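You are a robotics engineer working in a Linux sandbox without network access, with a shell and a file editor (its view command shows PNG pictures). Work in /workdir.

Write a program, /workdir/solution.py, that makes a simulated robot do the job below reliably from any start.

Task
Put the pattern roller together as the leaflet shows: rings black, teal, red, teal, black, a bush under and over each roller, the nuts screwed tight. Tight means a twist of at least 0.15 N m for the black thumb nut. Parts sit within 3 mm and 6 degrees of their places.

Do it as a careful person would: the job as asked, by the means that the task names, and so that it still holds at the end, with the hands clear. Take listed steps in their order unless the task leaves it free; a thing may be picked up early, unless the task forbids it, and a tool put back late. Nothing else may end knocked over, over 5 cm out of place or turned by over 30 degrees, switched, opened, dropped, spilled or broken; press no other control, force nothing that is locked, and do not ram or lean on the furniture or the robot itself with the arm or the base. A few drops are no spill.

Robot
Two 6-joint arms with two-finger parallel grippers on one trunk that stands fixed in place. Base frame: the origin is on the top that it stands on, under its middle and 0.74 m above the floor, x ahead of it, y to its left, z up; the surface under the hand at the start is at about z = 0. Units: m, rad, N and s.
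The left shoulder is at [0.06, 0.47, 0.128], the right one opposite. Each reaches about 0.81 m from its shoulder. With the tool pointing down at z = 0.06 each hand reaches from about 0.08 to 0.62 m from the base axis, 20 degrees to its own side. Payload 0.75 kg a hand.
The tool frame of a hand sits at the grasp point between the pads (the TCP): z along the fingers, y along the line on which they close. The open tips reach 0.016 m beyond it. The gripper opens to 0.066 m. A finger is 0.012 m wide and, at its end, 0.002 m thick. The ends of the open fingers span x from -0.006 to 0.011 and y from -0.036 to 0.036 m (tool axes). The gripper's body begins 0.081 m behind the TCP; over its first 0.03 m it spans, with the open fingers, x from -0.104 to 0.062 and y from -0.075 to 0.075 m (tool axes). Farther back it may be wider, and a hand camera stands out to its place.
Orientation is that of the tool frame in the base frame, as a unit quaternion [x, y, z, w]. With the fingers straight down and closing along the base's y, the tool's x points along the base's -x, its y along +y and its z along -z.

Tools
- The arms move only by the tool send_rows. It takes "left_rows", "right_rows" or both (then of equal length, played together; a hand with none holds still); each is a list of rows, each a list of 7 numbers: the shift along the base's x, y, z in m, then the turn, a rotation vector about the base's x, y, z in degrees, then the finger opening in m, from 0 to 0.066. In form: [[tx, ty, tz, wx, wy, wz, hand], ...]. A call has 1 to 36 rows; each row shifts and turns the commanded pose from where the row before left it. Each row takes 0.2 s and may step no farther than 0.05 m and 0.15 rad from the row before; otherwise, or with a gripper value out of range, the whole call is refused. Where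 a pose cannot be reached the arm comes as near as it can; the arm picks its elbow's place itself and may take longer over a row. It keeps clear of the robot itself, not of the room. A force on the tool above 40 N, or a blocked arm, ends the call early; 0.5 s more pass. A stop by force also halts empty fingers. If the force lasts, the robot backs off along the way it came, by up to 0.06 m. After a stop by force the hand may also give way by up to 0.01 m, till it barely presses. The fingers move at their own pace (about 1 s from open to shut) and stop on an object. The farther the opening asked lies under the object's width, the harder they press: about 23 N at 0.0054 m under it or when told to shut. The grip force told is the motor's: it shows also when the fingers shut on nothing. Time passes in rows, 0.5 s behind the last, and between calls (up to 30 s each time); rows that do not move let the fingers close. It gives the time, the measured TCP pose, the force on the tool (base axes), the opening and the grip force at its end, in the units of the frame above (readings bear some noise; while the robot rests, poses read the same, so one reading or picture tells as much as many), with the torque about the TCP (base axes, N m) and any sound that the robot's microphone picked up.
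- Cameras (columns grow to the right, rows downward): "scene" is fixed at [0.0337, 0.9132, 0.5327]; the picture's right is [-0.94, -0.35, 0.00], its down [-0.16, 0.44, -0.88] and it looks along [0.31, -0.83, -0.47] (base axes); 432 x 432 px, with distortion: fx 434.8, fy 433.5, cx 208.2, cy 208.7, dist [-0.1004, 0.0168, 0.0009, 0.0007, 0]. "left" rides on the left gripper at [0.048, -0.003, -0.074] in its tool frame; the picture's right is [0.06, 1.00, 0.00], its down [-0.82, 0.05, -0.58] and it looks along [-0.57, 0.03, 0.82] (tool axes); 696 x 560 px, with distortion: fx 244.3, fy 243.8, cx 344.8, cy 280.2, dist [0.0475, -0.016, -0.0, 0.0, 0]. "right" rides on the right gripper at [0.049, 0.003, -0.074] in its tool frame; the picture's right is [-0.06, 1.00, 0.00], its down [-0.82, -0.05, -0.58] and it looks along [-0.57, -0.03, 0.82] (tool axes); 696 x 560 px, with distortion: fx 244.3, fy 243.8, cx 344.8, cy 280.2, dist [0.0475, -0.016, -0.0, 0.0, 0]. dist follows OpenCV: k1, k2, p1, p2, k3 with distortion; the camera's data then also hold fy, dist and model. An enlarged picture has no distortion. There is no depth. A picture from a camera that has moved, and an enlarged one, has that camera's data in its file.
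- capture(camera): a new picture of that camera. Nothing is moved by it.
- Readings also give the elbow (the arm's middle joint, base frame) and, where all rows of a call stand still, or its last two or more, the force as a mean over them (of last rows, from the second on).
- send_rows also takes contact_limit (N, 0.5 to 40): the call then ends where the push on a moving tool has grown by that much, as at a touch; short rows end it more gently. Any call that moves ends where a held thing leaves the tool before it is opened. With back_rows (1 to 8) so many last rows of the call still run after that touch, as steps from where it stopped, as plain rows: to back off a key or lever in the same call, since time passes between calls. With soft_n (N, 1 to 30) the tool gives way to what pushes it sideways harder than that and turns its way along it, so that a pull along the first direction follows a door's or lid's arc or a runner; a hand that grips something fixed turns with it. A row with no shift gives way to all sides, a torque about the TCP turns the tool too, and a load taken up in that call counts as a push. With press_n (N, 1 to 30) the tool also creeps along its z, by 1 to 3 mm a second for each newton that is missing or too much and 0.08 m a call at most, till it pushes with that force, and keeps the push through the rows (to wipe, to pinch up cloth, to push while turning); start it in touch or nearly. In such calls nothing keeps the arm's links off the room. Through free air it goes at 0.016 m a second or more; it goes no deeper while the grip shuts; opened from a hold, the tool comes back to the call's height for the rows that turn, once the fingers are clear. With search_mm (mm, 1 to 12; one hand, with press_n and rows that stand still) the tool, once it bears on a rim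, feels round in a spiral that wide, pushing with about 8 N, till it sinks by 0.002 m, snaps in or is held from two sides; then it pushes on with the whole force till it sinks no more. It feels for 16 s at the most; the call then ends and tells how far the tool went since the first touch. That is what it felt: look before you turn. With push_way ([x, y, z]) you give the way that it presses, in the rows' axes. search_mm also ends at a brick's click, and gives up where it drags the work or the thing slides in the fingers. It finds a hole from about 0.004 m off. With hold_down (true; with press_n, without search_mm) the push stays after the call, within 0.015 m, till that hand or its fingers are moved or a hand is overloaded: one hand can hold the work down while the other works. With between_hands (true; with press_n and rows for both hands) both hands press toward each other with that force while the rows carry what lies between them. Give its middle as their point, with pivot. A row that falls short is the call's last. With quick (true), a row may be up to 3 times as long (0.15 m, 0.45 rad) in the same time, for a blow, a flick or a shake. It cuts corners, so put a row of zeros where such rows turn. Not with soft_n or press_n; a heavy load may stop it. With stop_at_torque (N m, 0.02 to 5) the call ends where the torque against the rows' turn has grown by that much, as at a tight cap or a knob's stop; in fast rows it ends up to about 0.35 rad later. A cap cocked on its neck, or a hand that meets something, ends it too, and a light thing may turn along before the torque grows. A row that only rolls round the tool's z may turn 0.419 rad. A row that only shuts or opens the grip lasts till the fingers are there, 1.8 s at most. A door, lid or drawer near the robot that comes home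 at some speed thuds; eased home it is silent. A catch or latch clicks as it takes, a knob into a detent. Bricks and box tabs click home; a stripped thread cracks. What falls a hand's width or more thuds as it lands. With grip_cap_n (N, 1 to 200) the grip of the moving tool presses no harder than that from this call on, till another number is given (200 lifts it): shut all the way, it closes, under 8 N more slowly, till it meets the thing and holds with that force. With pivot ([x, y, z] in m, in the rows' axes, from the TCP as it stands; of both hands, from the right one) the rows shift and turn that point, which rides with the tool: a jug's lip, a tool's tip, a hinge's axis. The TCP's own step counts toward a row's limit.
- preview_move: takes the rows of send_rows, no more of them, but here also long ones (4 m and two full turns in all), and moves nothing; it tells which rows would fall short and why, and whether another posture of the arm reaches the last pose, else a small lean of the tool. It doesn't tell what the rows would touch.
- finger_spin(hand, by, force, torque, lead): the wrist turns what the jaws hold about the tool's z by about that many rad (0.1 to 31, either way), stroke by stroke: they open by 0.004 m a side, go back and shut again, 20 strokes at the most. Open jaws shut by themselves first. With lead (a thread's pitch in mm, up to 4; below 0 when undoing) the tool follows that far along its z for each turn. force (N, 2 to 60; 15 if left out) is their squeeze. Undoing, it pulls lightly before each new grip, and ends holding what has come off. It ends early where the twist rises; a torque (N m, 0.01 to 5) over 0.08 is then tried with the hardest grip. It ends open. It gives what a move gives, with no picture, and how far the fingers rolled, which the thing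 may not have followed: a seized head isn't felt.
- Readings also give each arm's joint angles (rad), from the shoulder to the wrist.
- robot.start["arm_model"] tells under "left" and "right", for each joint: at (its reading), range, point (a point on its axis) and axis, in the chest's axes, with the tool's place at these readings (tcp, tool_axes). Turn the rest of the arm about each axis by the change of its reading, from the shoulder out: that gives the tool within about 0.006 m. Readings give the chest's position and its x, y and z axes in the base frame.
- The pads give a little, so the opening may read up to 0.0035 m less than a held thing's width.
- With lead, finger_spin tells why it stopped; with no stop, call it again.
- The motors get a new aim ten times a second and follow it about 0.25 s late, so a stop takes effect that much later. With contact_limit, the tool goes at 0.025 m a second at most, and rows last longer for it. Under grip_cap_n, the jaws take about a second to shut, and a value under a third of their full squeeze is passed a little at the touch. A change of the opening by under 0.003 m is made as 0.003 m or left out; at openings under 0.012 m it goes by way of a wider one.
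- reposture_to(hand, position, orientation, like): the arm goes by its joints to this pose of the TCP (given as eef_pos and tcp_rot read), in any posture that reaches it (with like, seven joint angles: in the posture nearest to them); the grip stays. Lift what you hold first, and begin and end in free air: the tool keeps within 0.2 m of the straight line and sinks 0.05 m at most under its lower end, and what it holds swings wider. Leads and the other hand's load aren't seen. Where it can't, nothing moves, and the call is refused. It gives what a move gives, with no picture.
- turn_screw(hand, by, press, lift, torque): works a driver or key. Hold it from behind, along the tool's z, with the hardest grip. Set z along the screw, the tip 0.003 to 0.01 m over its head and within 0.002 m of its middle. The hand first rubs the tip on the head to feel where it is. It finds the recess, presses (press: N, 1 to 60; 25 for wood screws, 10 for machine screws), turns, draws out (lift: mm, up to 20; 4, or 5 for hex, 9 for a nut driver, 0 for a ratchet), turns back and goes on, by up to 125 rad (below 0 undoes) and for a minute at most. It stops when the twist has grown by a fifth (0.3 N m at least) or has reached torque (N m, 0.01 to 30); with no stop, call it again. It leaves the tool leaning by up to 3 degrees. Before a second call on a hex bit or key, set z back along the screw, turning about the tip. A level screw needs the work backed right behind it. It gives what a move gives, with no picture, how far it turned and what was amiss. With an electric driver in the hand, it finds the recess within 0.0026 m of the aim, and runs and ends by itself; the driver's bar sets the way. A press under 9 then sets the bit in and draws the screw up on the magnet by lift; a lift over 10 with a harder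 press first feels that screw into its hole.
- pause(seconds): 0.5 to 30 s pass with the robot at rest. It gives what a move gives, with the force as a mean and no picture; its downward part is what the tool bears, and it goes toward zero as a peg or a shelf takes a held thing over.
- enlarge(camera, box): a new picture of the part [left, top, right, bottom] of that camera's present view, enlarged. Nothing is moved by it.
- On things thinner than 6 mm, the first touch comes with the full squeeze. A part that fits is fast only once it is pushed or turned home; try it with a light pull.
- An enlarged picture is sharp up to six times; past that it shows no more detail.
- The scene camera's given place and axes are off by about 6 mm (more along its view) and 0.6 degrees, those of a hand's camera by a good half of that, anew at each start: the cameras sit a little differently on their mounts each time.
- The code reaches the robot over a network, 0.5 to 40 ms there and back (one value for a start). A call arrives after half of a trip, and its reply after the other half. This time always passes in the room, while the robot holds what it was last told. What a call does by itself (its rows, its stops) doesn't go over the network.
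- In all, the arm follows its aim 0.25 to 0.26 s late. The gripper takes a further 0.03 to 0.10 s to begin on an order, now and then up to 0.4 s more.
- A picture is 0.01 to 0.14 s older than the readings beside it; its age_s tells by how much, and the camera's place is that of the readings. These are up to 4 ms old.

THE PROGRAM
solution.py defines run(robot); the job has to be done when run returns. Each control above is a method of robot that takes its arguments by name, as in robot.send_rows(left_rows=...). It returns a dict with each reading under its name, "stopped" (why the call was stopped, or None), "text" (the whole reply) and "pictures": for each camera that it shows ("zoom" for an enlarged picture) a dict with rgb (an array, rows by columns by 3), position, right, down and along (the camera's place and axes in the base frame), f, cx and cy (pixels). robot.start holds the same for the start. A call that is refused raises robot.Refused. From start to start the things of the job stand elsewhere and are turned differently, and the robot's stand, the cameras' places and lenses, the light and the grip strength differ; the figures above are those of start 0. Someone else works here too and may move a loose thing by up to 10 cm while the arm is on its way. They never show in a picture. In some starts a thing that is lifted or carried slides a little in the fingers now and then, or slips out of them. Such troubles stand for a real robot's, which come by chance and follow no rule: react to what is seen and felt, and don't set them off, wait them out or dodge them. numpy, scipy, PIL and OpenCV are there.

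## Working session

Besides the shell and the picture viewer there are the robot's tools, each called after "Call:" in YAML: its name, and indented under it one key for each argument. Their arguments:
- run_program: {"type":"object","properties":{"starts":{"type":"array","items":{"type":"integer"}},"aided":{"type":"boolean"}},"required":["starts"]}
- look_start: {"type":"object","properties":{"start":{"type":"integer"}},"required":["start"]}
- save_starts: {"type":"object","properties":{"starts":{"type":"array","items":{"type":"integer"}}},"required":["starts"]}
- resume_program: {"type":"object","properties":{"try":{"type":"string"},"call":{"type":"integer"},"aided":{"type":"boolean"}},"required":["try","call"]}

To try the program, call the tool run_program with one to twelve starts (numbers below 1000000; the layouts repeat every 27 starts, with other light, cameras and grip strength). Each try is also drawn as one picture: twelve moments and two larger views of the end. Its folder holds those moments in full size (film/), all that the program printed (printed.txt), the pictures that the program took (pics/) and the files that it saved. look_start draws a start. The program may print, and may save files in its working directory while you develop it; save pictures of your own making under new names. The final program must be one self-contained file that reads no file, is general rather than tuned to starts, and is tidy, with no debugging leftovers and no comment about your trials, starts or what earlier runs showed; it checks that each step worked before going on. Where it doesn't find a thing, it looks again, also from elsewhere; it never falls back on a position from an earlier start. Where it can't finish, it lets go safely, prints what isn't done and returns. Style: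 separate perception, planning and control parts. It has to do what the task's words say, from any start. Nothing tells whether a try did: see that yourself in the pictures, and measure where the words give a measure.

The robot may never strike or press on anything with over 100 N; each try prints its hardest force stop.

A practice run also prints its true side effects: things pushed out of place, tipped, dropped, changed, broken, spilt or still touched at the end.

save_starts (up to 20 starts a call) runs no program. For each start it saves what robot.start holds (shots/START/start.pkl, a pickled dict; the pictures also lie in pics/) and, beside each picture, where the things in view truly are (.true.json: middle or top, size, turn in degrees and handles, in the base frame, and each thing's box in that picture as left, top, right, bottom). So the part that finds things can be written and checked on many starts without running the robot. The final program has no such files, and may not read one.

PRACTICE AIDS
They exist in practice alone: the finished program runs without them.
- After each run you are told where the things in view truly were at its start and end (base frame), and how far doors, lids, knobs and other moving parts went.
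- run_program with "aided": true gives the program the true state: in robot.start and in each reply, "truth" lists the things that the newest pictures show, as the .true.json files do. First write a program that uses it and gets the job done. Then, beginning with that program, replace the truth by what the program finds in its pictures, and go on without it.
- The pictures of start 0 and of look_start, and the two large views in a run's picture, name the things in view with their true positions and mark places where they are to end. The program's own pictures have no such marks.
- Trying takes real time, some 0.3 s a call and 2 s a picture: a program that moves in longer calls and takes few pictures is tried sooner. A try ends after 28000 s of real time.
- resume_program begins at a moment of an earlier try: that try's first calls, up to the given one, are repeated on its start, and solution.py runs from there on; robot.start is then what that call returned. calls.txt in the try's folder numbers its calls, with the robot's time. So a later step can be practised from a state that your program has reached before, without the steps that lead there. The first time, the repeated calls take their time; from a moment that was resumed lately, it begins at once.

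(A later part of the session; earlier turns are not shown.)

```bash
cd /workdir; cat src/45_grasp.py
```

```text
# ======================================================================================
# Planning: how to hold a part, take it and put it down
# ======================================================================================

# held: the part's pose in the tool frame; width: between the pads
Hold = namedtuple("Hold", "held width cost")
# poses: the part's equivalent poses there, each with a cost; the rest are heights above them:
# hover to begin from, and entered, the highest at which it may be let go
Seat = namedtuple("Seat", "poses hover entered stud screwed")
# back: how far off the hand begins its approach
Pick = namedtuple("Pick", "cost hold symmetry opening back")
# pose: the part's pose at the seat; release: how far above that it is let go
Put = namedtuple("Put", "cost pose release")
# start: the tool's pose behind the part; stroke: its shift from there
Push = namedtuple("Push", "cost start stroke")

BEARINGS = [about_z(k * 15 * DEG) for k in range(24)]
UPSIDE_DOWN = about_y(math.pi)
LET_GO, PUSH_GAP, PUSH_BACK = 9 * MM, 13 * MM, 40 * MM
# Tilts in degrees at which a part may be put on the board, each with a cost
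UPRIGHT, TIPPED, LYING = [(0, 0.0), (20, 0.7), (-20, 0.7)], [(29, 0.0), (-29, 0.0)], [(90, 0.0), (-90, 0.0)]


def symmetries(shape):
    """The turns that leave a part as it is."""
    turns = [np.eye(3)] if shape is HANDLE else BEARINGS[::12] if shape is PLATE else BEARINGS
    return turns + [UPSIDE_DOWN @ R for R in turns if shape.reversible]


def hold_at(anchor, R, width, cost, pad=PAD):
    """The hold with the pads' middle at a point of the part, and the tool's axes R in the part's frame."""
    return Hold(inverse(pose(anchor - R @ pad, R)), width, cost)


def lowest_level(shape, pitch):
    """How far above a standing part's middle the pads' middle is when the fingertips just clear the board."""
    return (5 * math.cos(pitch) + 5.5 * abs(math.sin(pitch)) + 1.5) * MM - shape.height / 2


def holds(shape):
    if shape is HANDLE:
        return [hold_at(0.043 * EZ, tool_axes(yaw, pitch * DEG), 23.3 * MM, abs(pitch - 15) / 100 + 0.4 * (pitch > 45))
                for yaw, pitch in itertools.product((0, math.pi), range(-100, 101, 10))]
    if shape is PLATE:
        return [hold_at((0, along, level), tool_axes(math.pi / 2, pitch * DEG), shape.width, cost + 20 * abs(along))
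                for along, pitch in itertools.product((0, -0.012, 0.012), range(-45, 51, 5))
                for level, cost in ((0, abs(pitch - 15) / 100), (lowest_level(shape, pitch * DEG) - 0.7 * MM, 1 + abs(pitch) / 40))]
    found = []
    for pitch in np.arange(-150, 151, 10) * DEG if shape is NUT else np.arange(-60, 71, 10) * DEG:
        lowest = lowest_level(shape, pitch)
        level = max(lowest, shape.height / 2 - 10 * MM - 0.1 * shape.height)
        if shape is NUT:
            level = lowest if abs(pitch) < 1 else -5 * MM
        found.append(hold_at(level * EZ, tool_axes(0, pitch), shape.width, 0.5 * abs(pitch - 5 * DEG)))
    if shape is NUT:
        endwise = [about_z((pitch - 90) * DEG) @ turn(math.pi / 2 * EX) @ tool_axes(yaw) for pitch in (-15, 0, 15) for yaw in (0, math.pi)]
        found += [hold_at(np.zeros(3), R, shape.height, 3.0) for R in endwise]
    return found


SPINNING_HOLD = hold_at(-3 * MM * EZ, DOWN, NUT.width, 0.0, PAD * (0, 1, 1))


def stud_seat(shape, stud, bottom):
    """The seat of a part whose underside ends at this level round a stud; the side plate's is round the middle one."""
    place = (0, stud, bottom + shape.height / 2)
    turns = [R for R in symmetries(shape) if R[2, 2] > 0 or shape is HANDLE]
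    return Seat([(pose(place, R), 0.0) for R in turns], TIP + 6 * MM - bottom, max(2.5 * MM, SHOULDER - 14 * MM - bottom), stud, shape is NUT)


def board_seat(shape, spot, tilts):
    poses = [(resting(shape, spot, R @ about_y(tilt * DEG)), cost) for tilt, cost in tilts for R in BEARINGS]
    return Seat(poses, 25 * MM, 2.5 * MM, None, False)


def ways_to_stand(shape):
    """The tilts from which a part that is let go comes to stand upright, the better ones first."""
    return [] if shape is HANDLE else [UPRIGHT] if shape is FOAM else [UPRIGHT, TIPPED]


def strain(model, postures):
    return 3 * max(0.0, 0.22 - min(map(model.ease, postures)))


def plan_put(model, solids, hold, seat, now=None, slack=-0.04):
    """The best way to bring a part so held to its seat, or None."""
    space, to_tool, options = Space(model, solids, min(WIDE_OPEN, hold.width + LET_GO)), inverse(hold.held), []
    rises = np.r_[seat.hover + 8 * MM, seat.hover, np.linspace(seat.entered, 0, 1 + math.ceil(seat.entered / 0.015))]
    for P, cost in seat.poses:
        T, postures = P @ to_tool, []
        for rise in rises if T[2, 2] < (-0.96 if seat.screwed else 0.2) else ():
            q = model.solve(shifted(T, rise * EZ), slack)
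            if q is None or (postures and np.abs(q - postures[-1]).max() > 0.8):
                break
            postures.append(q)
        if len(postures) > 2:
            cost += strain(model, postures[:3]) + (0 if now is None else 0.2 * stride(now, postures[0]))
            options.append((cost + (0.4 * abs(postures[0][5] + 2.6) if seat.screwed and now is not None else 0), P, postures))
    best = None
    for cost, P, postures in sorted(options, key=lambda option: option[0]):
        if best and cost >= best.cost:
            break
        room = space.room(postures, floors=False)
        needed = np.where(rises[:len(room)] > seat.entered, 6 * MM, np.where(rises[:len(room)] < seat.entered, 5 * MM, 0.5 * MM))
        needed[-1] = 0.5 * MM if len(room) == len(rises) and room[-2] > 3.2 * MM else needed[-1]
        clear = int(np.cumprod((room > needed) & (space.headroom(postures) > 0.5 * MM)).sum())
        if clear > 2:
            put = Put(cost + 8 * rises[clear - 1] + 40 * max(0.0, 12 * MM - room[:2].min()), P, rises[clear - 1])
            best = put if best is None or put.cost < best.cost else best
    return best


def lift_of(part):
    """How far a part has to be lifted straight up."""
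    return 55 * MM if part.shape is HANDLE and tilt_of(HANDLE, part.T) < 8 * DEG else 18 * MM


def plan_pick(model, solids, part, hold, now, least_room=1.5 * MM):
    """The best way to take a part with this hold, or None. The solids include the part."""
    to_tool, options = inverse(hold.held), []
    for S in symmetries(part.shape):
        T = part.T @ pose(R=S) @ to_tool
        postures = [model.solve(shifted(T, way), -0.02) for way in (0, lift_of(part) * EZ, -0.04 * T[:3, 2])] if T[2, 2] < -0.3 else [None]
        if all(q is not None and np.abs(q - postures[0]).max() < 0.8 for q in postures):
            repeat = sum(max(0.0, 0.5 - 0.7 * norm(gap(T, tried)[3:])) for tried in part.tried)
            options.append((strain(model, postures) + 0.1 * stride(now, postures[0]) + 0.3 * abs(T[2, 1]) + repeat, S, T, postures[0]))
    best = None
    for play in (13 * MM, 8 * MM) if options else ():
        space = Space(model, solids, min(WIDE_OPEN, hold.width + play))
        grasps = [option[3] for option in options]
        rooms, headrooms = space.room(grasps, floors=False), space.headroom(grasps)
        for (cost, S, T, _), room, headroom in sorted(zip(options, rooms, headrooms), key=lambda row: row[0][0] - 150 * min(row[1], 6 * MM)):
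            cost += 150 * (6 * MM - min(room, 6 * MM))
            if room < least_room or headroom < 0.5 * MM or (best and cost >= best.cost):
                continue
            backs = np.arange(1, 11) * 7.5 * MM
            way = list(itertools.takewhile(lambda q: q is not None, (model.solve(shifted(T, -back * T[:3, 2])) for back in backs)))
            along = space.room(way, floors=False)
            free = np.flatnonzero((along > 10 * MM) & (backs[:len(way)] > 20 * MM))
            if len(free) and along[:free[0] + 1].min() > least_room:
                cost += 150 * max(0.0, min(room, 6 * MM) - along[:free[0] + 1].min())
                pick = Pick(cost, hold, pose(R=S), space.opening, backs[free[0]])
                best = pick if best is None or pick.cost < best.cost else best
    return best


def plan_transfer(model, scene, others, part, seat, now, choice=None):
    """The best pick after which this arm can bring the part to its seat, with the cost of both; or None."""
    with_part, without = scene.solids() + others, scene.solids(part) + others
    best = None
    for hold in sorted(choice or holds(part.shape), key=lambda hold: hold.cost):
        if best and hold.cost >= best.cost:
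            break
        pick = plan_pick(model, with_part, part, hold, now)
        put = plan_put(model, without, hold, seat) if pick and not (best and pick.cost + hold.cost >= best.cost) else None
        if put and (best is None or pick.cost + hold.cost + put.cost < best.cost):
            best = pick._replace(cost=pick.cost + hold.cost + put.cost)
    return best


def ways_out(part, solids):
    """The level shifts that a part has room for, short ones first. The side plate can only be pushed lengthwise."""
    body, obstacles = load_clusters(part.shape, pose()), solids + FLOORS + SURROUNDINGS
    headings = [R[:, 0] for R in BEARINGS[::2]]
    if part.shape is PLATE:
        headings = [way * unit(axis * (1, 1, 0)) for axis in (part.T[:3, 1], EY) if abs(axis @ part.T[:3, 1]) > 0.85 for way in (1, -1)]
    least, found = min(0.0, clearance(part.T, body, obstacles)[0]) - 2 * MM, []
    for heading in headings:
        ways = np.arange(1, 19)[:, None] * 10 * MM * heading
        fits = (clearance([shifted(part.T, way) for way in ways], body, obstacles) > least) & (ground(part.place + ways) == ground(part.place))
        found += list(ways[np.cumprod(fits) > 0][2::3])
    return sorted(found, key=lambda way: round(norm(way), 3))


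def pose_after(part, way):
    """How a part lies once it is pushed this way and free: as before, or flat if it is the side plate."""
    R = about_z(math.atan2(-part.T[0, 1], part.T[1, 1])) if part.shape is PLATE else part.T[:3, :3]
    return resting(part.shape, part.place + way, R)


def plan_push(model, solids, part, way, now):
    """The best way to push a part along with the shut fingers, or None. The solids don't include the part."""
    space, heading, corners = Space(model, solids, 0.0), unit(way), apply(part.T, part.shape.corners)
    rear = corners[corners @ heading < (corners @ heading).min() + 1.5 * MM].mean(0)
    tip = np.r_[(rear - PUSH_GAP * heading)[:2], ground(part.place) + np.clip(rear[2] - ground(part.place) - 5 * MM, 0, 4 * MM)]
    stroke, options = (PUSH_GAP + min(norm(way) + 0.01, 0.07)) * heading, []
    for lean, bearing, yaw in itertools.product((0, 15, 30, 40), BEARINGS[::2], range(0, 360, 30)):
        R = turn(lean * DEG * bearing[:, 0]) @ tool_axes(yaw * DEG)
        T = pose(tip - R @ (PAD[0], 0, 16 * MM) + (5.5 * abs(R[2, 0]) + 2 * abs(R[2, 1])) * MM * EZ, R)
        back = -PUSH_BACK * R[:, 2]
        postures = [model.solve(shifted(T, shift)) for shift in (back, back / 2, 0, stroke / 2, stroke, stroke + back)]
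        if all(q is not None and np.abs(q - postures[0]).max() < 0.8 for q in postures):
            options.append((lean / 100 + strain(model, postures) + 0.1 * stride(now, postures[0]), T, postures))
    best = None
    for cost, T, postures in sorted(options, key=lambda option: option[0]):
        if best and cost >= best.cost:
            break
        room = space.room(postures, floors=False)
        if room.min() > 3 * MM and clearance([model.tool(q) for q in postures[:3]], space.clusters, part.solids).min() > 2 * MM:
            push = Push(cost + 100 * max(0.0, 10 * MM - room.min()), T, stroke)
            best = push if best is None or push.cost < best.cost else best
    return best


def free_spots(scene, part, models):
    """Places on the board with room for a part and the fingers, those first that all these arms reach with ease."""
    spots = np.array([(x, y, 0.03) for x in np.arange(-0.12, 0.16, 0.02) for y in np.arange(-0.4, 0.37, 0.02)])
    room = np.min([solid.distance(spots) for solid in scene.solids(part)], axis=0) - part.shape.width / 2
    tall = np.min([solid.distance(spots + 0.1 * EZ) for solid in scene.solids(part)], axis=0)
    stretch = np.max([np.linalg.norm((spots - apply(model.base, model.chain.shoulder))[:, :2], axis=1) for model in models], axis=0)
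    cost = 10 * np.abs(stretch - 0.45) + 20 * np.maximum(0, 0.05 - room) + 15 * np.maximum(0, 0.11 - tall)
    found = []
    for k in np.argsort(cost):
        if room[k] > 22 * MM and len(found) < 8 and all(norm(spots[k] - spot) > 0.035 for spot in found):
            found.append(spots[k])
    return found


def inspection_posture(space, T, points, load, lens):
    """A posture near the tool pose T from which the camera sees these points beside the held part."""
    camera_side = unit((T[:3, :3] @ space.model.mount[:3, 3]) * (1, 1, 0))
    options = []
    for back, aside, up in itertools.product((-0.12, -0.08, -0.04, *np.arange(-0.01, 0.09, 0.01)), (0, 0.02, -0.02, 0.035, -0.035),
                                             (-0.07, -0.035, 0.006, 0.018, 0.03, 0.045)):
        there = shifted(T, up * EZ - back * camera_side + aside * cross(EZ, camera_side))
        lens.T = there @ space.model.mount
        covered = max(Placed(solid, there).blocks(lens.eye, points, 5 * MM).mean() for solid in load)
        options.append((math.hypot(back, 1.2 * aside, up) + 0.3 * max(covered, 1 - lens.shows(lens.project(points), 50).mean()), there))
    for _, there in sorted(options, key=lambda option: option[0]):
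        q = space.model.solve(there, 0.02)
        if q is not None and space.room([q])[0] > 8 * MM:
            return q
    raise Trouble("there is no room to look past the held part")
```

```bash
cd /workdir; cat src/35_parts.py
```

```text
# ======================================================================================
# Perception: where the parts are
# ======================================================================================

# The board's hue, and those of the parts beside it
WOOD_HUE = (0.12, -0.19)
HUES = {DARK: (-0.07, 0.14), WHITE: (-0.06, 0.1), TEAL: (-0.84, 0.07), RED: (0.72, 0), YELLOW: (0.09, -0.49), BLUE: (-0.41, 0.56)}
PAD, MIDDLE = np.array([3, 0, 11]) * MM, np.zeros(3)


class Part:
    """A part as last seen. Its merit tells how well the pictures bore it out; tried lists the tool poses of failed grips."""

    def __init__(self, shape, T, merit=1.0):
        self.shape, self.T, self.merit, self.failures, self.tried = shape, T, merit, 0, []
        self.felt_on = False

    @property
    def place(self):
        return self.T[:3, 3]

    @property
    def solids(self):
        return [Placed(solid, self.T) for solid in self.shape.hull]

    @property
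    def points(self):
        return apply(self.T, self.shape.corners[::5])


def tilt_of(shape, T):
    """How far a part is from standing the right way up."""
    tilt = angle(T[:3, 2], EZ)
    return min(tilt, math.pi - tilt) if shape.reversible else tilt


def ground(X):
    """The height of the board or the table under these points."""
    return np.where((np.abs(X[..., :2] - BOARD.centre[:2]) < BOARD.half[:2]).all(-1), BOARD_TOP, 0.0)


def resting(shape, place, R):
    """The pose of a part that rests at this place in this attitude."""
    corners = shape.corners @ R.T
    return pose((*place[:2], (ground(corners + place) - corners[:, 2]).max()), R)


def leaning(bearing, tilt):
    return about_z(bearing) @ about_y(tilt * DEG)


def attitudes(shape, place, count):
    """The ways in which a part may rest at a place, with so many bearings for those that have one."""
    bearings = np.linspace(0, 2 * math.pi, count, endpoint=False)
    if shape is HANDLE:
        tilts = (17, 35, 52) if HANDLE_PEG.distance(place * (1, 1, 0.5)) < 0.1 else (17,)
        poses = [turn(tilt * DEG * EX) for tilt in tilts] + [about_y(math.pi / 2)]
        return ([about_z(k * 20 * DEG) @ R for k in range(18) for R in poses]
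                + [about_z(k * math.pi / 2) for k in range(4) if HANDLE_PEG.distance(place * (1, 1, 0.5)) < 0.02])
    if shape is PLATE:
        return [about_z(k * 15 * DEG) for k in range(12)]
    found = [np.eye(3)]
    beyond = np.abs(place[:2] - BOARD.centre[:2]) - BOARD.half[:2]
    if abs(beyond.max()) < shape.width / 2:
        outward = np.sign(place[:2] - BOARD.centre[:2]) * (beyond == beyond.max())
        found.append(leaning(math.atan2(outward[1], outward[0]), 25 if shape.width > 0.04 else 50))
    found += [leaning(bearing / 2, 90) for bearing in bearings[::2]] if shape.reversible else [
        leaning(bearing, tilt) for bearing in bearings for tilt in (90, 142)]
    return found


def blobs(view, cue, size, fewest=40):
    """Pixels at the middle of patches that have about this width and height and stand out in a colour."""
    level = view.log @ np.float32(cue)
    least, most = 0.45 * min(size[0] * size[1], size[0] ** 2), 1.5 * size[0] * math.hypot(*size)
    found = []
    for threshold in np.arange(*np.percentile(level[view.free > 0], (2, 99.99)), 0.07):
        _, _, stats, middles = cv2.connectedComponentsWithStats((level > threshold).astype(np.uint8) & view.free, connectivity=4)
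        middles, stats = middles[1:][stats[1:, 4] > fewest], stats[1:][stats[1:, 4] > fewest]
        if len(stats):
            X = view.on_level(middles, BOARD_TOP + min(size[1] / 2, 0.04))
            depth = (X - view.eye) @ view.T[:3, 2]
            scale = depth / view.focal[0] * np.sqrt(depth / np.linalg.norm(X - view.eye, axis=1))
            area, length = stats[:, 4] * scale ** 2, stats[:, 2:4].max(1) * scale
            fits = (least < area) & (area < most) & (length < 1.7 * math.hypot(*size)) & (WORK_AREA.distance(X) < 0)
            for uv, pixels in zip(middles[fits], stats[fits, 4]):
                same = next((group for group in found if norm(group[-1] - uv) < 0.25 * math.sqrt(pixels)), None)
                found.append([uv]) if same is None else same.append(uv)
    return [np.median(group, axis=0) for group in found if len(group) > 1]


def candidates(view, shape):
    """Pixels that may show a part's middle. A nut on the table stands out by its tint; of a bush on a burnt-out board, only the bore shows."""
    found = blobs(view, shape.cue, (shape.width, 0.146 if shape is PLATE else shape.height))
    if shape is NUT:
        found += [uv for uv in blobs(view, SLATE, (NUT.width, NUT.height)) if all(norm(uv - other) > 3 for other in found)]
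    board = board_colour(view)
    if shape.pale and board is not None and board.max() > BURNT:
        bores = blobs(view, DARK, (2 * shape.bore, 1.5 * shape.bore), 10)
        found += [view.project(view.on_level(uv, BOARD_TOP + shape.height) - shape.height / 2 * EZ) for uv in bores]
    return found


def board_colour(view):
    spots = [(x, y, 1) for x in np.linspace(-0.9, 0.9, 11) for y in np.linspace(-0.95, 0.95, 27)]
    uv = view.project(BOARD.centre + BOARD.half * spots)
    uv = uv[view.shows(uv)]
    return np.median(view.sample(uv[None])[0], axis=0) if len(uv) > 4 else None


def hue(colour):
    """Log red and log blue over log green."""
    return colour[[0, 2]] - colour[1]


def has_hue(view, uv, shape):
    """Whether the patch round a pixel could have a part's hue."""
    board = board_colour(view)
    if board is None:
        return True
    reference, doubt = (WOOD_HUE, 0.22) if board.max() > BURNT else (hue(board), 0.12)
    radius = 0.33 * shape.width / view.pixel_size(view.on_level(uv, BOARD_TOP))
    seen = hue(np.median(view.sample(uv + revolved([(radius, 0)], 12)[None, :, :2])[0], axis=0)) - reference
    return norm(seen - HUES[shape.cue]) < min(norm(seen - other) for other in HUES.values()) + doubt


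def reaches_within(view, place, doubt):
    """Search widths in pixels for a part that may be this far off."""
    blur = doubt / view.pixel_size(place)
    return [r for r in (40, 24, 13, 7) if r < 1.4 * blur] + [4, 3]


def fit_rims(views, shape, T, prior, reaches, screens=(), pivot=None):
    """Like fit_shape. Close up, one rim may be taken for another, so the part is also tried nearer and farther."""
    first = fit_shape(views, shape, T, prior, reaches, screens, pivot=pivot)
    if views[0].pixel_size(T[:3, 3]) > 0.5 * MM or first.score < 0.2:
        return first
    hub = first.T[:3, 3] if pivot is None else apply(first.T @ inverse(T), pivot)
    sight = np.r_[hub - views[0].eye, 0, 0, 0]
    easiest = np.linalg.solve(first.information + prior, sight)
    easiest *= (sight @ sight) / (sight @ easiest)
    starts = [T] + [nudged(first.T, share * easiest, hub) for share in (-0.045, -0.022, 0.022, 0.045)]
    fits = [first] + [fit_shape(views, shape, start, prior, [5, 3], screens, T, pivot) for start in starts]
    return max(fits, key=lambda fit: fit.score - 8 * norm(fit.T[:3, 3] - T[:3, 3]))


def as_seen(shape, T):
    """How a part looks in this pose: where the light falls on it, a black one is no darker than the table."""
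    return ON_TABLE.get(shape, shape) if T[2, 3] < BOARD_TOP + 6 * MM else shape


def fit_part(views, shape, T, doubt, screens, rise=None, tip=0.15):
    """Refines the pose of a part that may be off by doubt sideways, by rise in height and by tip in attitude."""
    prior = spread((doubt, doubt, rise or doubt), (tip, tip, 0.15))
    return fit_rims(views, as_seen(shape, T), T, prior, reaches_within(views[0], T[:3, 3], doubt), screens)


def fit_nearby(view, shape, T, screens):
    """The pose of a resting part that is expected at T. Other edges may draw the fit, so a poor one is begun from all round as well."""
    fits = [fit_part([view], shape, T, 2.5 * MM, screens, 1 * MM, tip=0.02)]
    if fits[0].score < 0.7:
        fits += [fit_part([view], shape, shifted(T, way), 2 * MM, screens, 1 * MM, tip=0.02) for way in revolved([(3 * MM, 0)], 6)]
    return max(fits, key=lambda fit: worth(fit) - 20 * norm(fit.T[:3, 3] - T[:3, 3]))


def worth(fit):
    return fit.score * min(1.0, fit.count / 16)


def merit_of(fit):
    """Like worth, but low where the support is all on one side, as it is at a straight edge."""
    return (0.65 * fit.score + 0.45 * fit.weakest) * min(1.0, fit.count / 16)


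def is_stranded(shape, T):
    """Whether a loose part is a small one up on the cage."""
    return shape in LEDGES and T[2, 3] > JIG_TOP


def room_under(shape, T):
    """How far a loose part in this pose is from what could bear it."""
    return min(floor.distance(apply(T, shape.corners)).min() for floor in (LEDGES[shape] if is_stranded(shape, T) else FLOORS))


def is_at_rest(shape, T, slack=5 * MM):
    """Whether a part in this pose would be borne, and clear of the leaflet."""
    corners, room = apply(T, shape.corners), room_under(shape, T)
    borne = corners[:, 2].min() < slack + 2 * MM or BOARD.distance(corners.mean(0) * (1, 1, 0)) < 3 * MM
    return borne and -slack < room < (18 * MM if shape is PLATE else slack + 2 * MM) and LEAFLET.distance(corners).min() > -2 * slack


def above_ground(shape, T, eye):
    """A pose moved up its sight line as far as the part seemed sunk into what bears it."""
    sunk = max(0.0, -room_under(shape, T))
    return shifted(T, sunk * (eye - T[:3, 3]) / (eye - T[:3, 3])[2])


def placings(view, shape, uv, count, point):
    """The poses in which a resting part would have this point of it at a pixel."""
    for R in attitudes(shape, view.on_level(uv, BOARD_TOP + shape.height / 2), count):
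        for level in (BOARD_TOP, 0.0, PLATE_STORE[2] - PLATE.height / 2)[:2 + (shape is PLATE)]:
            T = pose(view.on_level(uv, level - ((shape.corners - point) @ R.T)[:, 2].min()) - R @ point, R)
            if is_at_rest(shape, T, 8 * MM) and (level <= BOARD_TOP or norm(T[:3, 3] - PLATE_STORE) < 0.04):
                yield T


def fit_any_attitude(view, shape, uv, screens, count, doubt, point=MIDDLE):
    """The best fits of a resting part of which a point shows at a pixel."""
    prior = spread((doubt, doubt, 2 * MM), 0.15)
    rough = [(T, fit_shape([view], as_seen(shape, T), T, prior, reaches_within(view, T[:3, 3], doubt)[:2], screens))
             for T in placings(view, shape, uv, count, point)]
    rough.sort(key=lambda pair: -worth(pair[1]))
    fits = [fit_shape([view], as_seen(shape, T), fit.T, prior, [5, 3], screens, T) for T, fit in rough[:8]]
    return sorted((fit for fit in fits if is_at_rest(shape, fit.T)), key=lambda fit: -worth(fit))


def likeliest_poses(views, shape, guesses, screens):
    """Fits of a resting part to the last view, from these guesses and from any attitude, scored by all the views."""
    *earlier, view = views
    fits = [fit_part([view], shape, T, 2 * MM if earlier else 4 * MM, screens) for T in guesses]
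    if shape not in (HANDLE, PLATE):
        fits += fit_any_attitude(view, shape, view.project(fits[0].T[:3, 3]), screens, 12, 6 * MM)[:4]
    scored = []
    for fit in fits:
        if is_at_rest(shape, fit.T):
            scores = [fit.score] + [fit_part([other], shape, fit.T, 2 * MM, screens, tip=0.04).score for other in earlier]
            scored.append(fit._replace(score=float(np.mean(scores))))
    return sorted(scored, key=lambda fit: -worth(fit))


def fit_held(view, shape, held):
    """Refines the pose of a held part in the tool frame. Edges behind it may draw the fit away, so one that strays is begun anew."""
    local = copy.copy(view)
    local.T, local.trust_cues = view.hand.model.mount, shape is not BUSH
    if shape in RINGS:
        shape = Squeezed(shape, held[1, :3], np.clip((1 - view.opening / shape.width) / 2, 0, 0.05))
    prior = spread((2 * MM, 0.7 * MM, 2 * MM), (0.06, 0.12, 0.06))
    fits = [fit_rims([local], shape, held, prior, reaches_within(local, held[:3, 3], 4 * MM), pivot=PAD)]
    if norm(fits[0].T[:3, 3] - held[:3, 3]) > 3 * MM:
        ways = revolved([(1 * MM, 0), (2.2 * MM, 0)], 6)[:, [0, 2, 1]]
        fits += [fit_shape([local], shape, shifted(held, way), prior, [7, 4, 3], (), held, PAD) for way in ways]
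    return max(fits, key=lambda fit: worth(fit) - 30 * norm(fit.T[:3, 3] - held[:3, 3]))


def nut_offset(view, foot, stud, nuts):
    """How far a view shows the foot of a held nut beside its stud, by the side plate and the nuts that are on it already."""
    bare = [y for y in (END_ROD, MIDDLE_ROD, POST) if y != stud and all(abs(place[1] - y) > 0.01 for place in nuts)]
    tip, sight = np.array([0, stud, TIP]), (view.eye - foot) / (view.eye - foot)[2]
    fits = [fit_shape([view], CageTop(nuts, bare), pose(foot - tip - 0.7 * MM * EZ), spread(3 * MM, 0.01), reaches, view.screens, pivot=foot)
            for reaches in ([13, 7, 4, 3], [5, 4, 3])]
    misses = [(fit.score, foot - apply(fit.T, tip)) for fit in fits]
    score, offset = max(((score, norm(miss - miss[2] * sight)) for score, miss in misses), key=lambda pair: pair[0] - 15 * pair[1])
    note("offset", round(score, 2), offset / MM, [(round(fit.score, 2), (foot - apply(fit.T, tip)) / MM) for fit in fits])
    return offset if score > 0.3 else None


class Scene:
    """The map of the parts: the loose ones, and those that are on the cage."""

    TRUSTED, BEYOND_DOUBT = 0.44, 0.5

    def __init__(self):
        self.loose, self.mounted = [], []

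    def solids(self, without=None):
        return FIXTURES + POSTS + [solid for part in self.loose + self.mounted if part is not without for solid in part.solids]

    def screens(self, view=None, without=None, bench=True):
        """What may hide a thing from a camera."""
        parts = [part for part in self.loose + self.mounted if part is not without and part.merit > 0]
        fixed = [LEAFLET, *((JIG, *POSTS) if bench else ())]
        return [*fixed, *(solid for part in parts for solid in part.solids), *(view.screens if view else ())]

    def trusted(self, shape):
        return sorted((part for part in self.loose if part.shape is shape and part.merit >= self.TRUSTED), key=lambda part: -part.merit)

    def lacking(self, shape, held=()):
        return KIT[shape] - len(self.trusted(shape)) - sum(part.shape is shape for part in [*self.mounted, *held])

    def review(self, view):
        """Stops trusting the parts that a view should show well and doesn't. Black ones on the table are too faint for that."""
        for part in [part for part in self.loose if as_seen(part.shape, part.T) is part.shape]:
            if part.merit > 0 and norm(part.place - view.eye) < 0.3 and view.shows(view.project(part.points), 10).mean() > 0.9:
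                screens = self.screens(view, part)
                if hidden(view.eye, part.points, screens).mean() < 0.1:
                    if fit_part([view], part.shape, part.T, 5 * MM, screens).score < 0.3:
                        part.merit = 0.0

    def discover(self, shape, views, others=(), held=()):
        """Adds the parts of a shape that are lacking, or may have been moved, where they show in these views and the others."""
        found = []
        for view in views:
            screens = self.screens(view)
            leads = [(uv, MIDDLE) for uv in candidates(view, shape) if has_hue(view, uv, shape)]
            if shape is HANDLE and len(views) == 1 and self.lacking(shape, held) > 0:
                leads += [(uv, HANDLE.GRIP_MIDDLE) for uv in blobs(view, YELLOW, HANDLE.GRIP_SIZE)]
            for uv, point in leads:
                place = view.on_level(uv, BOARD_TOP + min(shape.height / 2, 0.02))
                known = any(part.merit > 0.7 and norm(view.project(part.place) - uv) * view.pixel_size(place) < shape.width / 2 for part in found)
                if not known and norm(place - view.eye) < 0.5 and not hidden(view.eye, place[None], screens)[0]:
                    fits = fit_any_attitude(view, shape, uv, screens, 4, 9 * MM if shape in (FOAM, HANDLE, PLATE) else 4 * MM, point)
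                    readings = [self.confirm(Part(shape, fit.T), view, [*views, *others]) for fit in fits[:4] if merit_of(fit) > 0.36]
                    found += sorted(readings, key=lambda part: part.merit)[-1:]
        for part in sorted(found, key=lambda part: -part.merit):
            moved = part.merit >= self.BEYOND_DOUBT and any(norm(part.place - other.place) < 0.125 for other in self.trusted(shape))
            if (moved or (part.merit >= self.TRUSTED and self.lacking(shape, held) > 0)) and not any(
                    solid.distance(part.place) < 0.2 * shape.width for solid in self.screens(views[0]) + FIXTURES * (shape in (NUT, BUSH))):
                self.loose.append(part)

    def discover_stranded(self, shape, level, view):
        """Adds a part that stands on the cage at about this level, beside the studs."""
        taken = RODS + [solid for part in self.loose + self.mounted for solid in part.solids if part.shape is shape]

        def is_open(T):
            return is_at_rest(shape, T) and all(solid.distance(T[:3, 3]) > 0.25 * shape.width for solid in taken)

        spots = np.array([(x, y, level) for x in np.arange(-30, 31, 5) * MM for y in np.arange(-80, 81, 5) * MM])
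        spots = spots[np.min([ledge.distance(spots - 6 * MM * EZ) for ledge in LEDGES[shape]], axis=0) < 0]
        screens, reaches = self.screens(view), reaches_within(view, level * EZ, 3 * MM)[:3]
        rough = [fit_shape([view], shape, T, spread((3 * MM, 3 * MM, 1.5 * MM), 0.03), reaches, screens)
                 for T in (pose(spot + (shape.height / 2 + 1 * MM) * EZ) for spot in spots) if is_open(T)]
        fits = [fit_part([view], shape, fit.T, 2 * MM, screens, tip=0.04) for fit in sorted(rough, key=worth)[-10:]]
        best = max((fit for fit in fits if is_open(fit.T)), key=merit_of, default=None)
        note("stranded", best and (round(merit_of(best), 2), best.count, best.T[:3, 3] / MM))
        if best and merit_of(best) >= self.TRUSTED:
            self.loose.append(Part(shape, best.T, merit_of(best)))

    def confirm(self, part, source, views):
        """Fits a part to the view that it was found in and the nearest others that should show it, and sets its merit."""
        views = [view for view in views if view is not source and norm(part.place - view.eye) < 0.5
                 and view.shows(view.project(part.points)).mean() > 0.8 and hidden(view.eye, part.points, self.screens(view)).mean() < 0.3]
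        views = [source] + sorted(views, key=lambda view: view.pixel_size(part.place))[:3]
        fit = fit_part(views, part.shape, part.T, 5 * MM, self.screens(), 3 * MM, 0.1)
        part.T, part.merit = fit.T, merit_of(fit) * is_at_rest(part.shape, fit.T, 8 * MM) * (1.0 if len(views) > 1 else 0.8)
        return part

    def tidy(self, held=()):
        """Forgets the lost parts of the kinds that are all found again."""
        self.loose = [part for part in self.loose if part.merit > 0 or self.lacking(part.shape, held) > 0]
```

```bash
cd /workdir; sed -n 1,340p src/60_job.py
```

```text
# ======================================================================================
# Control: the two arms at the bench
# ======================================================================================

class Workplace:
    """Moves the arms about among the things and keeps the map of them up to date."""

    FIRST_LOOKS = [(0.33, 0.16, 0), (0.28, 0.08, 40), (0.36, 0.1, -40), (0.25, 0.25, -30)]
    TOUR = [((-0.05, 0.14, 0.24), -40, 0), ((0.02, 0.16, 0.22), 40, -10), ((-0.03, 0.06, 0.22), -90, 15), ((0.08, 0.2, 0.2), 90, -10)]
    SPOTS = np.array([(x, y, 0.03) for x in np.arange(-0.22, 0.25, 0.04) for y in np.arange(-0.5, 0.48, 0.04)
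                      if LEAFLET.distance(np.array([x, y, 0.03])) > 0.01 and JIG.distance(np.array([x, y, 0.03])) > 0.01])

    def __init__(self, robot):
        self.link, self.scene = Link(robot), Scene()
        self.hands = [Hand(self.link, side) for side in ("left", "right")]
        self.parked, self.chance = set(), np.random.default_rng(0)

    def other(self, hand):
        return self.hands[hand is self.hands[0]]

    def holder(self):
        return next((hand for hand in self.hands if hand.load), None)

    def note_lost(self, shape, place):
        """Marks where to begin the search for a part."""
        self.scene.loose.append(Part(shape, resting(shape, place, np.eye(3)), 0.0))

    def park_posture(self, hand):
        return hand.chain.solve(pose((0.25, math.copysign(0.44, hand.chain.shoulder[1]), 0.28), DOWN))

    def other_arm(self, hand):
        """The other arm where it waits while this one works."""
        return arm_solids(self.other(hand).model, self.park_posture(self.other(hand)))

    def space(self, hand, opening=0.0):
        load = load_clusters(hand.load.shape, hand.load.T) if hand.load else ()
        return Space(hand.model, self.scene.solids() + self.other_arm(hand), max(opening, hand.width), load)

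    def travel(self, hand, goal, opening=None):
        self.park(self.other(hand))
        self.parked.discard(hand)
        if opening is not None and abs(opening - hand.opening) > 2 * MM and self.space(hand, opening).room([hand.q])[0] > 5 * MM:
            hand.grip(opening)
        hand.swing_to(self.space(hand).route(hand.q, goal))
        if opening is not None and abs(opening - hand.opening) > 2 * MM:
            hand.grip(opening)

    def park(self, hand):
        if hand not in self.parked:
            hand.swing_to(self.space(hand).route(hand.q, self.park_posture(hand)))
            self.parked.add(hand)

    def look(self, hand, points=None, **options):
        view = hand.look(points, **options)
        view.screens = self.other_arm(hand) + trunk_solids(hand.model)
        if hand.load:
            view.screens += [Placed(solid, hand.model.tool(view.q)) for solid in hand.load.solids]
        return view

    def look_round(self, hand, others=()):
        """Takes a whole picture, and corrects the arm's model and the map by it."""
        view, held = self.look(hand), [hand.load] if hand.load else []
        if register(view, self.scene.screens(view, bench=False)):
            self.scene.review(view)
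            for shape in KIT:
                if self.scene.trusted(shape) or self.scene.lacking(shape, held) > 0:
                    self.scene.discover(shape, [view], others, held)
            self.scene.tidy(held)
        return view

    def get_bearings(self):
        """Finds the bench with each hand's camera, learns how the arms truly move, and maps the parts."""
        for hand in self.hands:
            hand.swing_to([self.park_posture(hand)], WIDE_OPEN)
            self.parked.add(hand)
        views = []
        for hand in self.hands:
            own = self.find_bench_with(hand)
            side = math.copysign(1, hand.chain.shoulder[1])
            for (x, y, z), yaw, pitch in self.TOUR:
                hand.swing_to([hand.posture(pose((x, side * (y + 0.04) - 0.04, z), tool_axes(side * yaw * DEG, pitch * DEG)))])
                own.append(hand.look())
                register(own[-1])
            for view in self.sweep(hand, Hand.look, own, np.zeros(4)):
                register(view)
            hand.model.mount = find_mount(own, hand.told_mount)
            hand.model.restart(hand.model.stand)
            views += [view for view in own if register(view)]
            hand.swing_to([self.park_posture(hand)])
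        for view in views:
            view.screens = self.other_arm(view.hand) + trunk_solids(view.hand.model)
        for shape in KIT:
            self.scene.discover(shape, views)

    def find_bench_with(self, hand):
        side, views = math.copysign(1, hand.chain.shoulder[1]), [hand.first_view]
        for x, y, yaw in self.FIRST_LOOKS:
            hand.swing_to([hand.posture(pose((x, side * y, 0.24), tool_axes(side * yaw * DEG)))])
            views.append(hand.look())
            hand.model.mount = find_mount(views, hand.told_mount)
            views[-1].T = hand.model.camera(views[-1].q)
            bench = find_bench(views[-1])
            if bench:
                hand.model.restart(inverse(pose(bench.T[:3, 3] * (1, 1, 0), about_z(math.atan2(bench.T[1, 0], bench.T[0, 0])))))
                register(views[-1])
                return views[-1:]
        raise Trouble("the bench with the cage wasn't found")

    def sweep(self, hand, look, views, offset):
        """Looks over a hand's side of the bench till all of it has been seen twice. Yields each new view."""
        side = math.copysign(1, hand.chain.shoulder[1])
        spots = self.SPOTS[side * (self.SPOTS[:, 1] + 0.04) > -0.05]
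        seen = sum((well_seen(view, spots) for view in views), np.zeros(len(spots)))
        for _ in range(8):
            wanted = np.array([1, 0.3, 0])[np.minimum(seen, 2).astype(int)]
            space = Space(hand.model, self.scene.solids(), WIDE_OPEN)
            q, clear = survey_posture(space, hand.q, spots, wanted, self.scene.screens(), hand.lens, offset)
            if q is None or wanted @ clear < 2.5:
                return
            hand.swing_to(space.route(hand.q, q), WIDE_OPEN)
            seen += clear
            views.append(look(hand))
            yield views[-1]

    def search(self, shape, hands):
        """Looks over the bench again, from other places each time, until a part of this shape turns up."""
        for hand in hands:
            self.travel(hand, self.park_posture(hand), WIDE_OPEN)
            views, offset = [], self.chance.uniform((-0.04, -0.06, -0.03, -0.4), (0.04, 0.06, 0, 0.4))
            for _ in self.sweep(hand, lambda hand: self.look_round(hand, views), views, offset):
                if self.scene.trusted(shape):
                    return
        raise Trouble(f"no {shape.name} was found")

    def search_cage(self, hand, shape, level):
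        """Looks from two sides for a lacking part that has come to stand on the cage at this level."""
        points, eyes = apply(pose((0, 0, level + 7 * MM)), PLATE.corners), []
        while len(eyes) < 2 and self.scene.lacking(shape) > 0:
            self.travel(hand, viewpoint(self.space(hand, WIDE_OPEN), hand.q, points, [], 0.06, eyes), WIDE_OPEN)
            eyes.append(self.look_round(hand).eye)
            self.scene.discover_stranded(shape, level, self.look(hand, points, finest=shape.finest))

    def examine(self, hand, part):
        """Looks at a part from near by, and from another side if its attitude is in doubt."""
        shape, views, guesses = part.shape, [], [part.T]
        distance = 0.05 + 0.35 * np.ptp(shape.corners, axis=0).max()
        for _ in range(3):
            screens, eyes = self.scene.screens(without=part), [view.eye for view in views]
            self.travel(hand, viewpoint(self.space(hand, WIDE_OPEN), hand.q, part.points, screens, distance, eyes), WIDE_OPEN)
            self.look_round(hand)
            if part.merit == 0:
                break
            views.append(self.look(hand, part.points, finest=shape.finest))
            fits = likeliest_poses(views, shape, guesses, self.scene.screens(views[-1], part))
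            note("examine", shape.name, [(round(fit.score, 2), round(tilt_of(shape, fit.T) / DEG)) for fit in fits[:5]], fits and fits[0].T[:3, 3] / MM)
            if not fits or worth(fits[0]) < 0.3:
                break
            if worth(fits[0]) > (1.0 if shape is NUT else 0.65, 0.56, 0.48)[len(views) - 1]:
                part.T, part.merit = above_ground(shape, fits[0].T, views[-1].eye), worth(fits[0])
                return
            guesses = [fit.T for fit in fits[:3]]
        part.merit = 0.0
        raise Trouble(f"the {shape.name} isn't where it was")

    def measure_load(self, hand, view=None):
        """Finds how the part lies in the fingers."""
        part = hand.load
        if not hand.has_load:
            raise Trouble(f"the {part.shape.name} has slipped out of the fingers")
        view = view or self.look(hand, apply(hand.tool, part.points), finest=part.shape.finest)
        fit = fit_held(view, part.shape, part.T)
        note("held", round(fit.score, 2), fit.count, gap(part.T, fit.T)[:3] / MM, gap(part.T, fit.T)[3:] / DEG)
        if worth(fit) < 0.3:
            raise Trouble(f"the {part.shape.name} can't be made out in the fingers")
        part.T = fit.T

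    def take(self, hand, part, pick):
        """Goes to a part, looks once more, grips it and lifts it."""
        to_tool = inverse(pick.hold.held)
        part.T = part.T @ pick.symmetry
        T = part.T @ to_tool
        part.tried.append(T)
        self.travel(hand, hand.posture(shifted(T, -pick.back * T[:3, 2])), pick.opening)
        view = self.look(hand, part.points, finest=part.shape.finest)
        fit = fit_nearby(view, part.shape, part.T, self.scene.screens(view, part))
        note("before", round(fit.score, 2), fit.count, gap(part.T, fit.T)[:3] / MM, gap(part.T, fit.T)[3:] / DEG)
        if worth(fit) < 0.4:
            raise Trouble(f"the {part.shape.name} isn't where it was")
        part.T = above_ground(part.shape, fit.T, view.eye)
        T = part.T @ to_tool
        hand.settle(shifted(T, -pick.back * T[:3, 2]), 1 * MM, T[:3, 2], PAD)
        hand.slide(T)
        note("at part", (T[:3, :3].T @ gap(T, hand.tool)[:3]) / MM)
        hand.held_width = hand.grip(0)
        note("grip", hand.width / MM, hand.reading("finger_force"))
        if abs(hand.width - pick.hold.width) > 6 * MM:
            hand.grip(pick.opening)
            hand.slide(shifted(T, -pick.back * T[:3, 2]))
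            raise Trouble(f"the fingers missed the {part.shape.name}")
        self.scene.loose.remove(part)
        way_up = part.T[:3, 2] * np.sign(part.T[2, 2]) if lift_of(part) > 0.03 else EZ
        lifted = shifted(T, lift_of(part) * way_up)
        hand.load, part.T, part.failures, part.tried = part, inverse(hand.tool) @ part.T, 0, []
        part.T[1, 3] = pick.hold.held[1, 3]
        hand.slide(lifted)
        self.measure_load(hand)

    def push(self, hand, part, push):
        """Pushes a part along with the shut fingers."""
        back = -PUSH_BACK * push.start[:3, 2]
        self.travel(hand, hand.posture(shifted(push.start, back)), 0.0)
        hand.settle(shifted(push.start, back), 1.5 * MM, push.start[:3, 2], PAD)
        try:
            hand.slide(push.start)
            note("behind", gap(push.start, hand.tool)[:3] / MM)
            hand.slide(shifted(push.start, push.stroke), contact_limit=25)
        finally:
            note("pushed", gap(shifted(push.start, push.stroke), hand.tool)[:3] / MM)
            heading = unit(push.stroke)
            part.T = shifted(part.T, max(0.0, gap(push.start, hand.tool)[:3] @ heading - PUSH_GAP + 4 * MM) * heading)
            hand.slide(shifted(hand.model.tool(hand.wish), back - 4 * MM * heading))

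    def plan_put(self, hand, seat):
        hold = Hold(hand.load.T, hand.width, 0.0)
        return plan_put(hand.model, self.scene.solids() + self.other_arm(hand), hold, seat, hand.q, slack=0.02)

    def let_go(self, hand, T, rise, parts):
        """Opens the fingers, notes the part among these and goes straight up to so far above T."""
        part, hand.load = hand.load, None
        part.T = hand.tool @ part.T
        parts.append(part)
        hand.grip(hand.held_width + LET_GO + 2 * MM)
        hand.slide(shifted(T, rise * EZ))
        note("left", gap(shifted(T, rise * EZ), hand.tool)[:3] / MM)
        return part

    def put_down(self, hand, seats):
        """Puts the held part on the first of these seats on the board that the arm can manage and that is seen to be free."""
        part = hand.load
        for seat in seats:
            put = self.plan_put(hand, seat)
            if put is None:
                continue
            over, spot = shifted(put.pose @ inverse(part.T), seat.hover * EZ), apply(put.pose, part.shape.corners)
            self.travel(hand, inspection_posture(self.space(hand), over, spot, part.solids, hand.present_lens()))
            self.look_round(hand)
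            self.measure_load(hand)
            T = put.pose @ inverse(part.T)
            if self.space(hand, hand.width + LET_GO).room([hand.posture(shifted(T, put.release * EZ))], floors=False)[0] > 0:
                self.travel(hand, hand.posture(shifted(T, seat.hover * EZ)))
                hand.settle(shifted(T, seat.hover * EZ), 3 * MM)
                hand.slide(shifted(T, put.release * EZ))
                self.let_go(hand, T, seat.hover, self.scene.loose)
                part.T = resting(part.shape, put.pose[:3, 3], put.pose[:3, :3] if tilt_of(part.shape, put.pose) > 0.6 else np.eye(3))
                return
        raise Trouble(f"there is nowhere to put the {part.shape.name} down")

    def set_aside(self, hand):
        """Puts the held part down on the board, upright if it can."""
        part = hand.load
        spots = free_spots(self.scene, part, [hand.model])
        self.put_down(hand, [board_seat(part.shape, spot, tilts) for tilts in [*ways_to_stand(part.shape), LYING] for spot in spots[:4]])


# ======================================================================================
# The job
# ======================================================================================

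def stacked(stud, bottom, *shapes):
    levels = bottom + np.cumsum([0] + [shape.height for shape in shapes])
    return [(shape, stud, level) for shape, level in zip(shapes, levels)]


def trouble_with(part):
    """Ranks the parts of a kind: one that is in the way comes first, then those that are near, well seen and haven't failed."""
    return part.failures + 2 * max(0.0, 0.65 - part.merit) + norm(part.place) - 2 * is_stranded(part.shape, part.T)


STEPS = [(BUSH, END_ROD, CAGE_FLOOR), (BUSH, MIDDLE_ROD, CAGE_FLOOR),
         *stacked(END_ROD, ROLLER_BOTTOM, BLACK_RING, TEAL_RING, RED_RING, TEAL_RING, BLACK_RING),
         (FOAM, MIDDLE_ROD, ROLLER_BOTTOM), (BUSH, END_ROD, ROLLER_TOP), (BUSH, MIDDLE_ROD, ROLLER_TOP),
         (HANDLE, POST, CAGE_FLOOR), (PLATE, MIDDLE_ROD, SHOULDER),
         *[(NUT, stud, PLATE_TOP) for stud in (MIDDLE_ROD, END_ROD, POST)]]
WRIST_END, FINGERTIPS, TIGHT = 2.8, 16 * MM * EZ, 0.15
NUT_OPENING, ABOVE_NUT = NUT.width + 13 * MM, 15 * MM * EZ
STUD_NAMES = {END_ROD: "end rod", MIDDLE_ROD: "middle rod", POST: "square post"}


class Job(Workplace):
    def __init__(self, robot):
        super().__init__(robot)
        self.steps_done, self.worker = 0, None
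        self.failed = []  # the hand at work in each failed attempt at the present step
        self.tightened = {}  # nut: the hand that turned it, and the middle of its seat as that hand found it

    def plan(self, hand, part, seat):
        choice = [SPINNING_HOLD] if part.shape is NUT and seat.stud is not None else None
        return plan_transfer(hand.model, self.scene, self.other_arm(hand), part, seat, hand.q, choice)

    def handicap(self, hand):
        """Grows for a hand that keeps failing at a step, so that the other gets its turn."""
        return 0.4 * max(0, self.failed.count(hand) - 1)

    def best_plan(self, part, seat):
        plans = [(self.plan(hand, part, seat), hand) for hand in self.hands]
        return min((plan for plan in plans if plan[0]), default=None,
                   key=lambda plan: plan[0].cost + 0.15 * (plan[1] in self.parked) + self.handicap(plan[1]))

    def nearest_hands(self, place):
        return sorted(self.hands, key=lambda hand: norm(hand.model.links(hand.q)[0] - place) + self.handicap(hand))

    def fetch(self, shape, seat):
        """Takes a part so that it can go on its seat, setting it down elsewhere first if need be."""
        if shape in LEDGES and self.failed:
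            with contextlib.suppress(Trouble):
                self.search_cage(self.nearest_hands(JIG.centre)[0], shape, seat.poses[0][0][2, 3] - shape.height / 2)
        for _ in range(4):
            if not self.scene.trusted(shape):
                self.search(shape, self.nearest_hands(next((part.place for part in self.scene.loose if part.shape is shape), EY)))
            options = [(part, self.best_plan(part, seat)) for part in self.scene.trusted(shape)]
            part, plan = min(options, key=lambda option: trouble_with(option[0]) + 0.6 * (option[1] is None))
            part.failures += 1
            self.worker = plan[1] if plan else self.nearest_hands(part.place)[0]
            self.examine(self.worker, part)
            plan = self.best_plan(part, seat)
            if plan:
                pick, self.worker = plan
                note("plan", self.worker.side, round(pick.cost, 2), pick.hold.held[:3, 2], pick.opening, pick.back)
                self.take(self.worker, part, pick)
                return
            self.restage(part, seat)
        raise Trouble(f"no {shape.name} could be taken the right way")

    def restage(self, part, seat):
        """Moves a part to where it can be taken the right way, or at least turns it a step toward upright."""
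        stages = [(LYING, False)] if part.shape is HANDLE else [(UPRIGHT, True), (UPRIGHT, False), (LYING, False)]
        for (tilts, last), hand in itertools.product(stages, self.nearest_hands(part.place)):
            spots = free_spots(self.scene, part, [each.model for each in (self.hands if last else [hand])])
```

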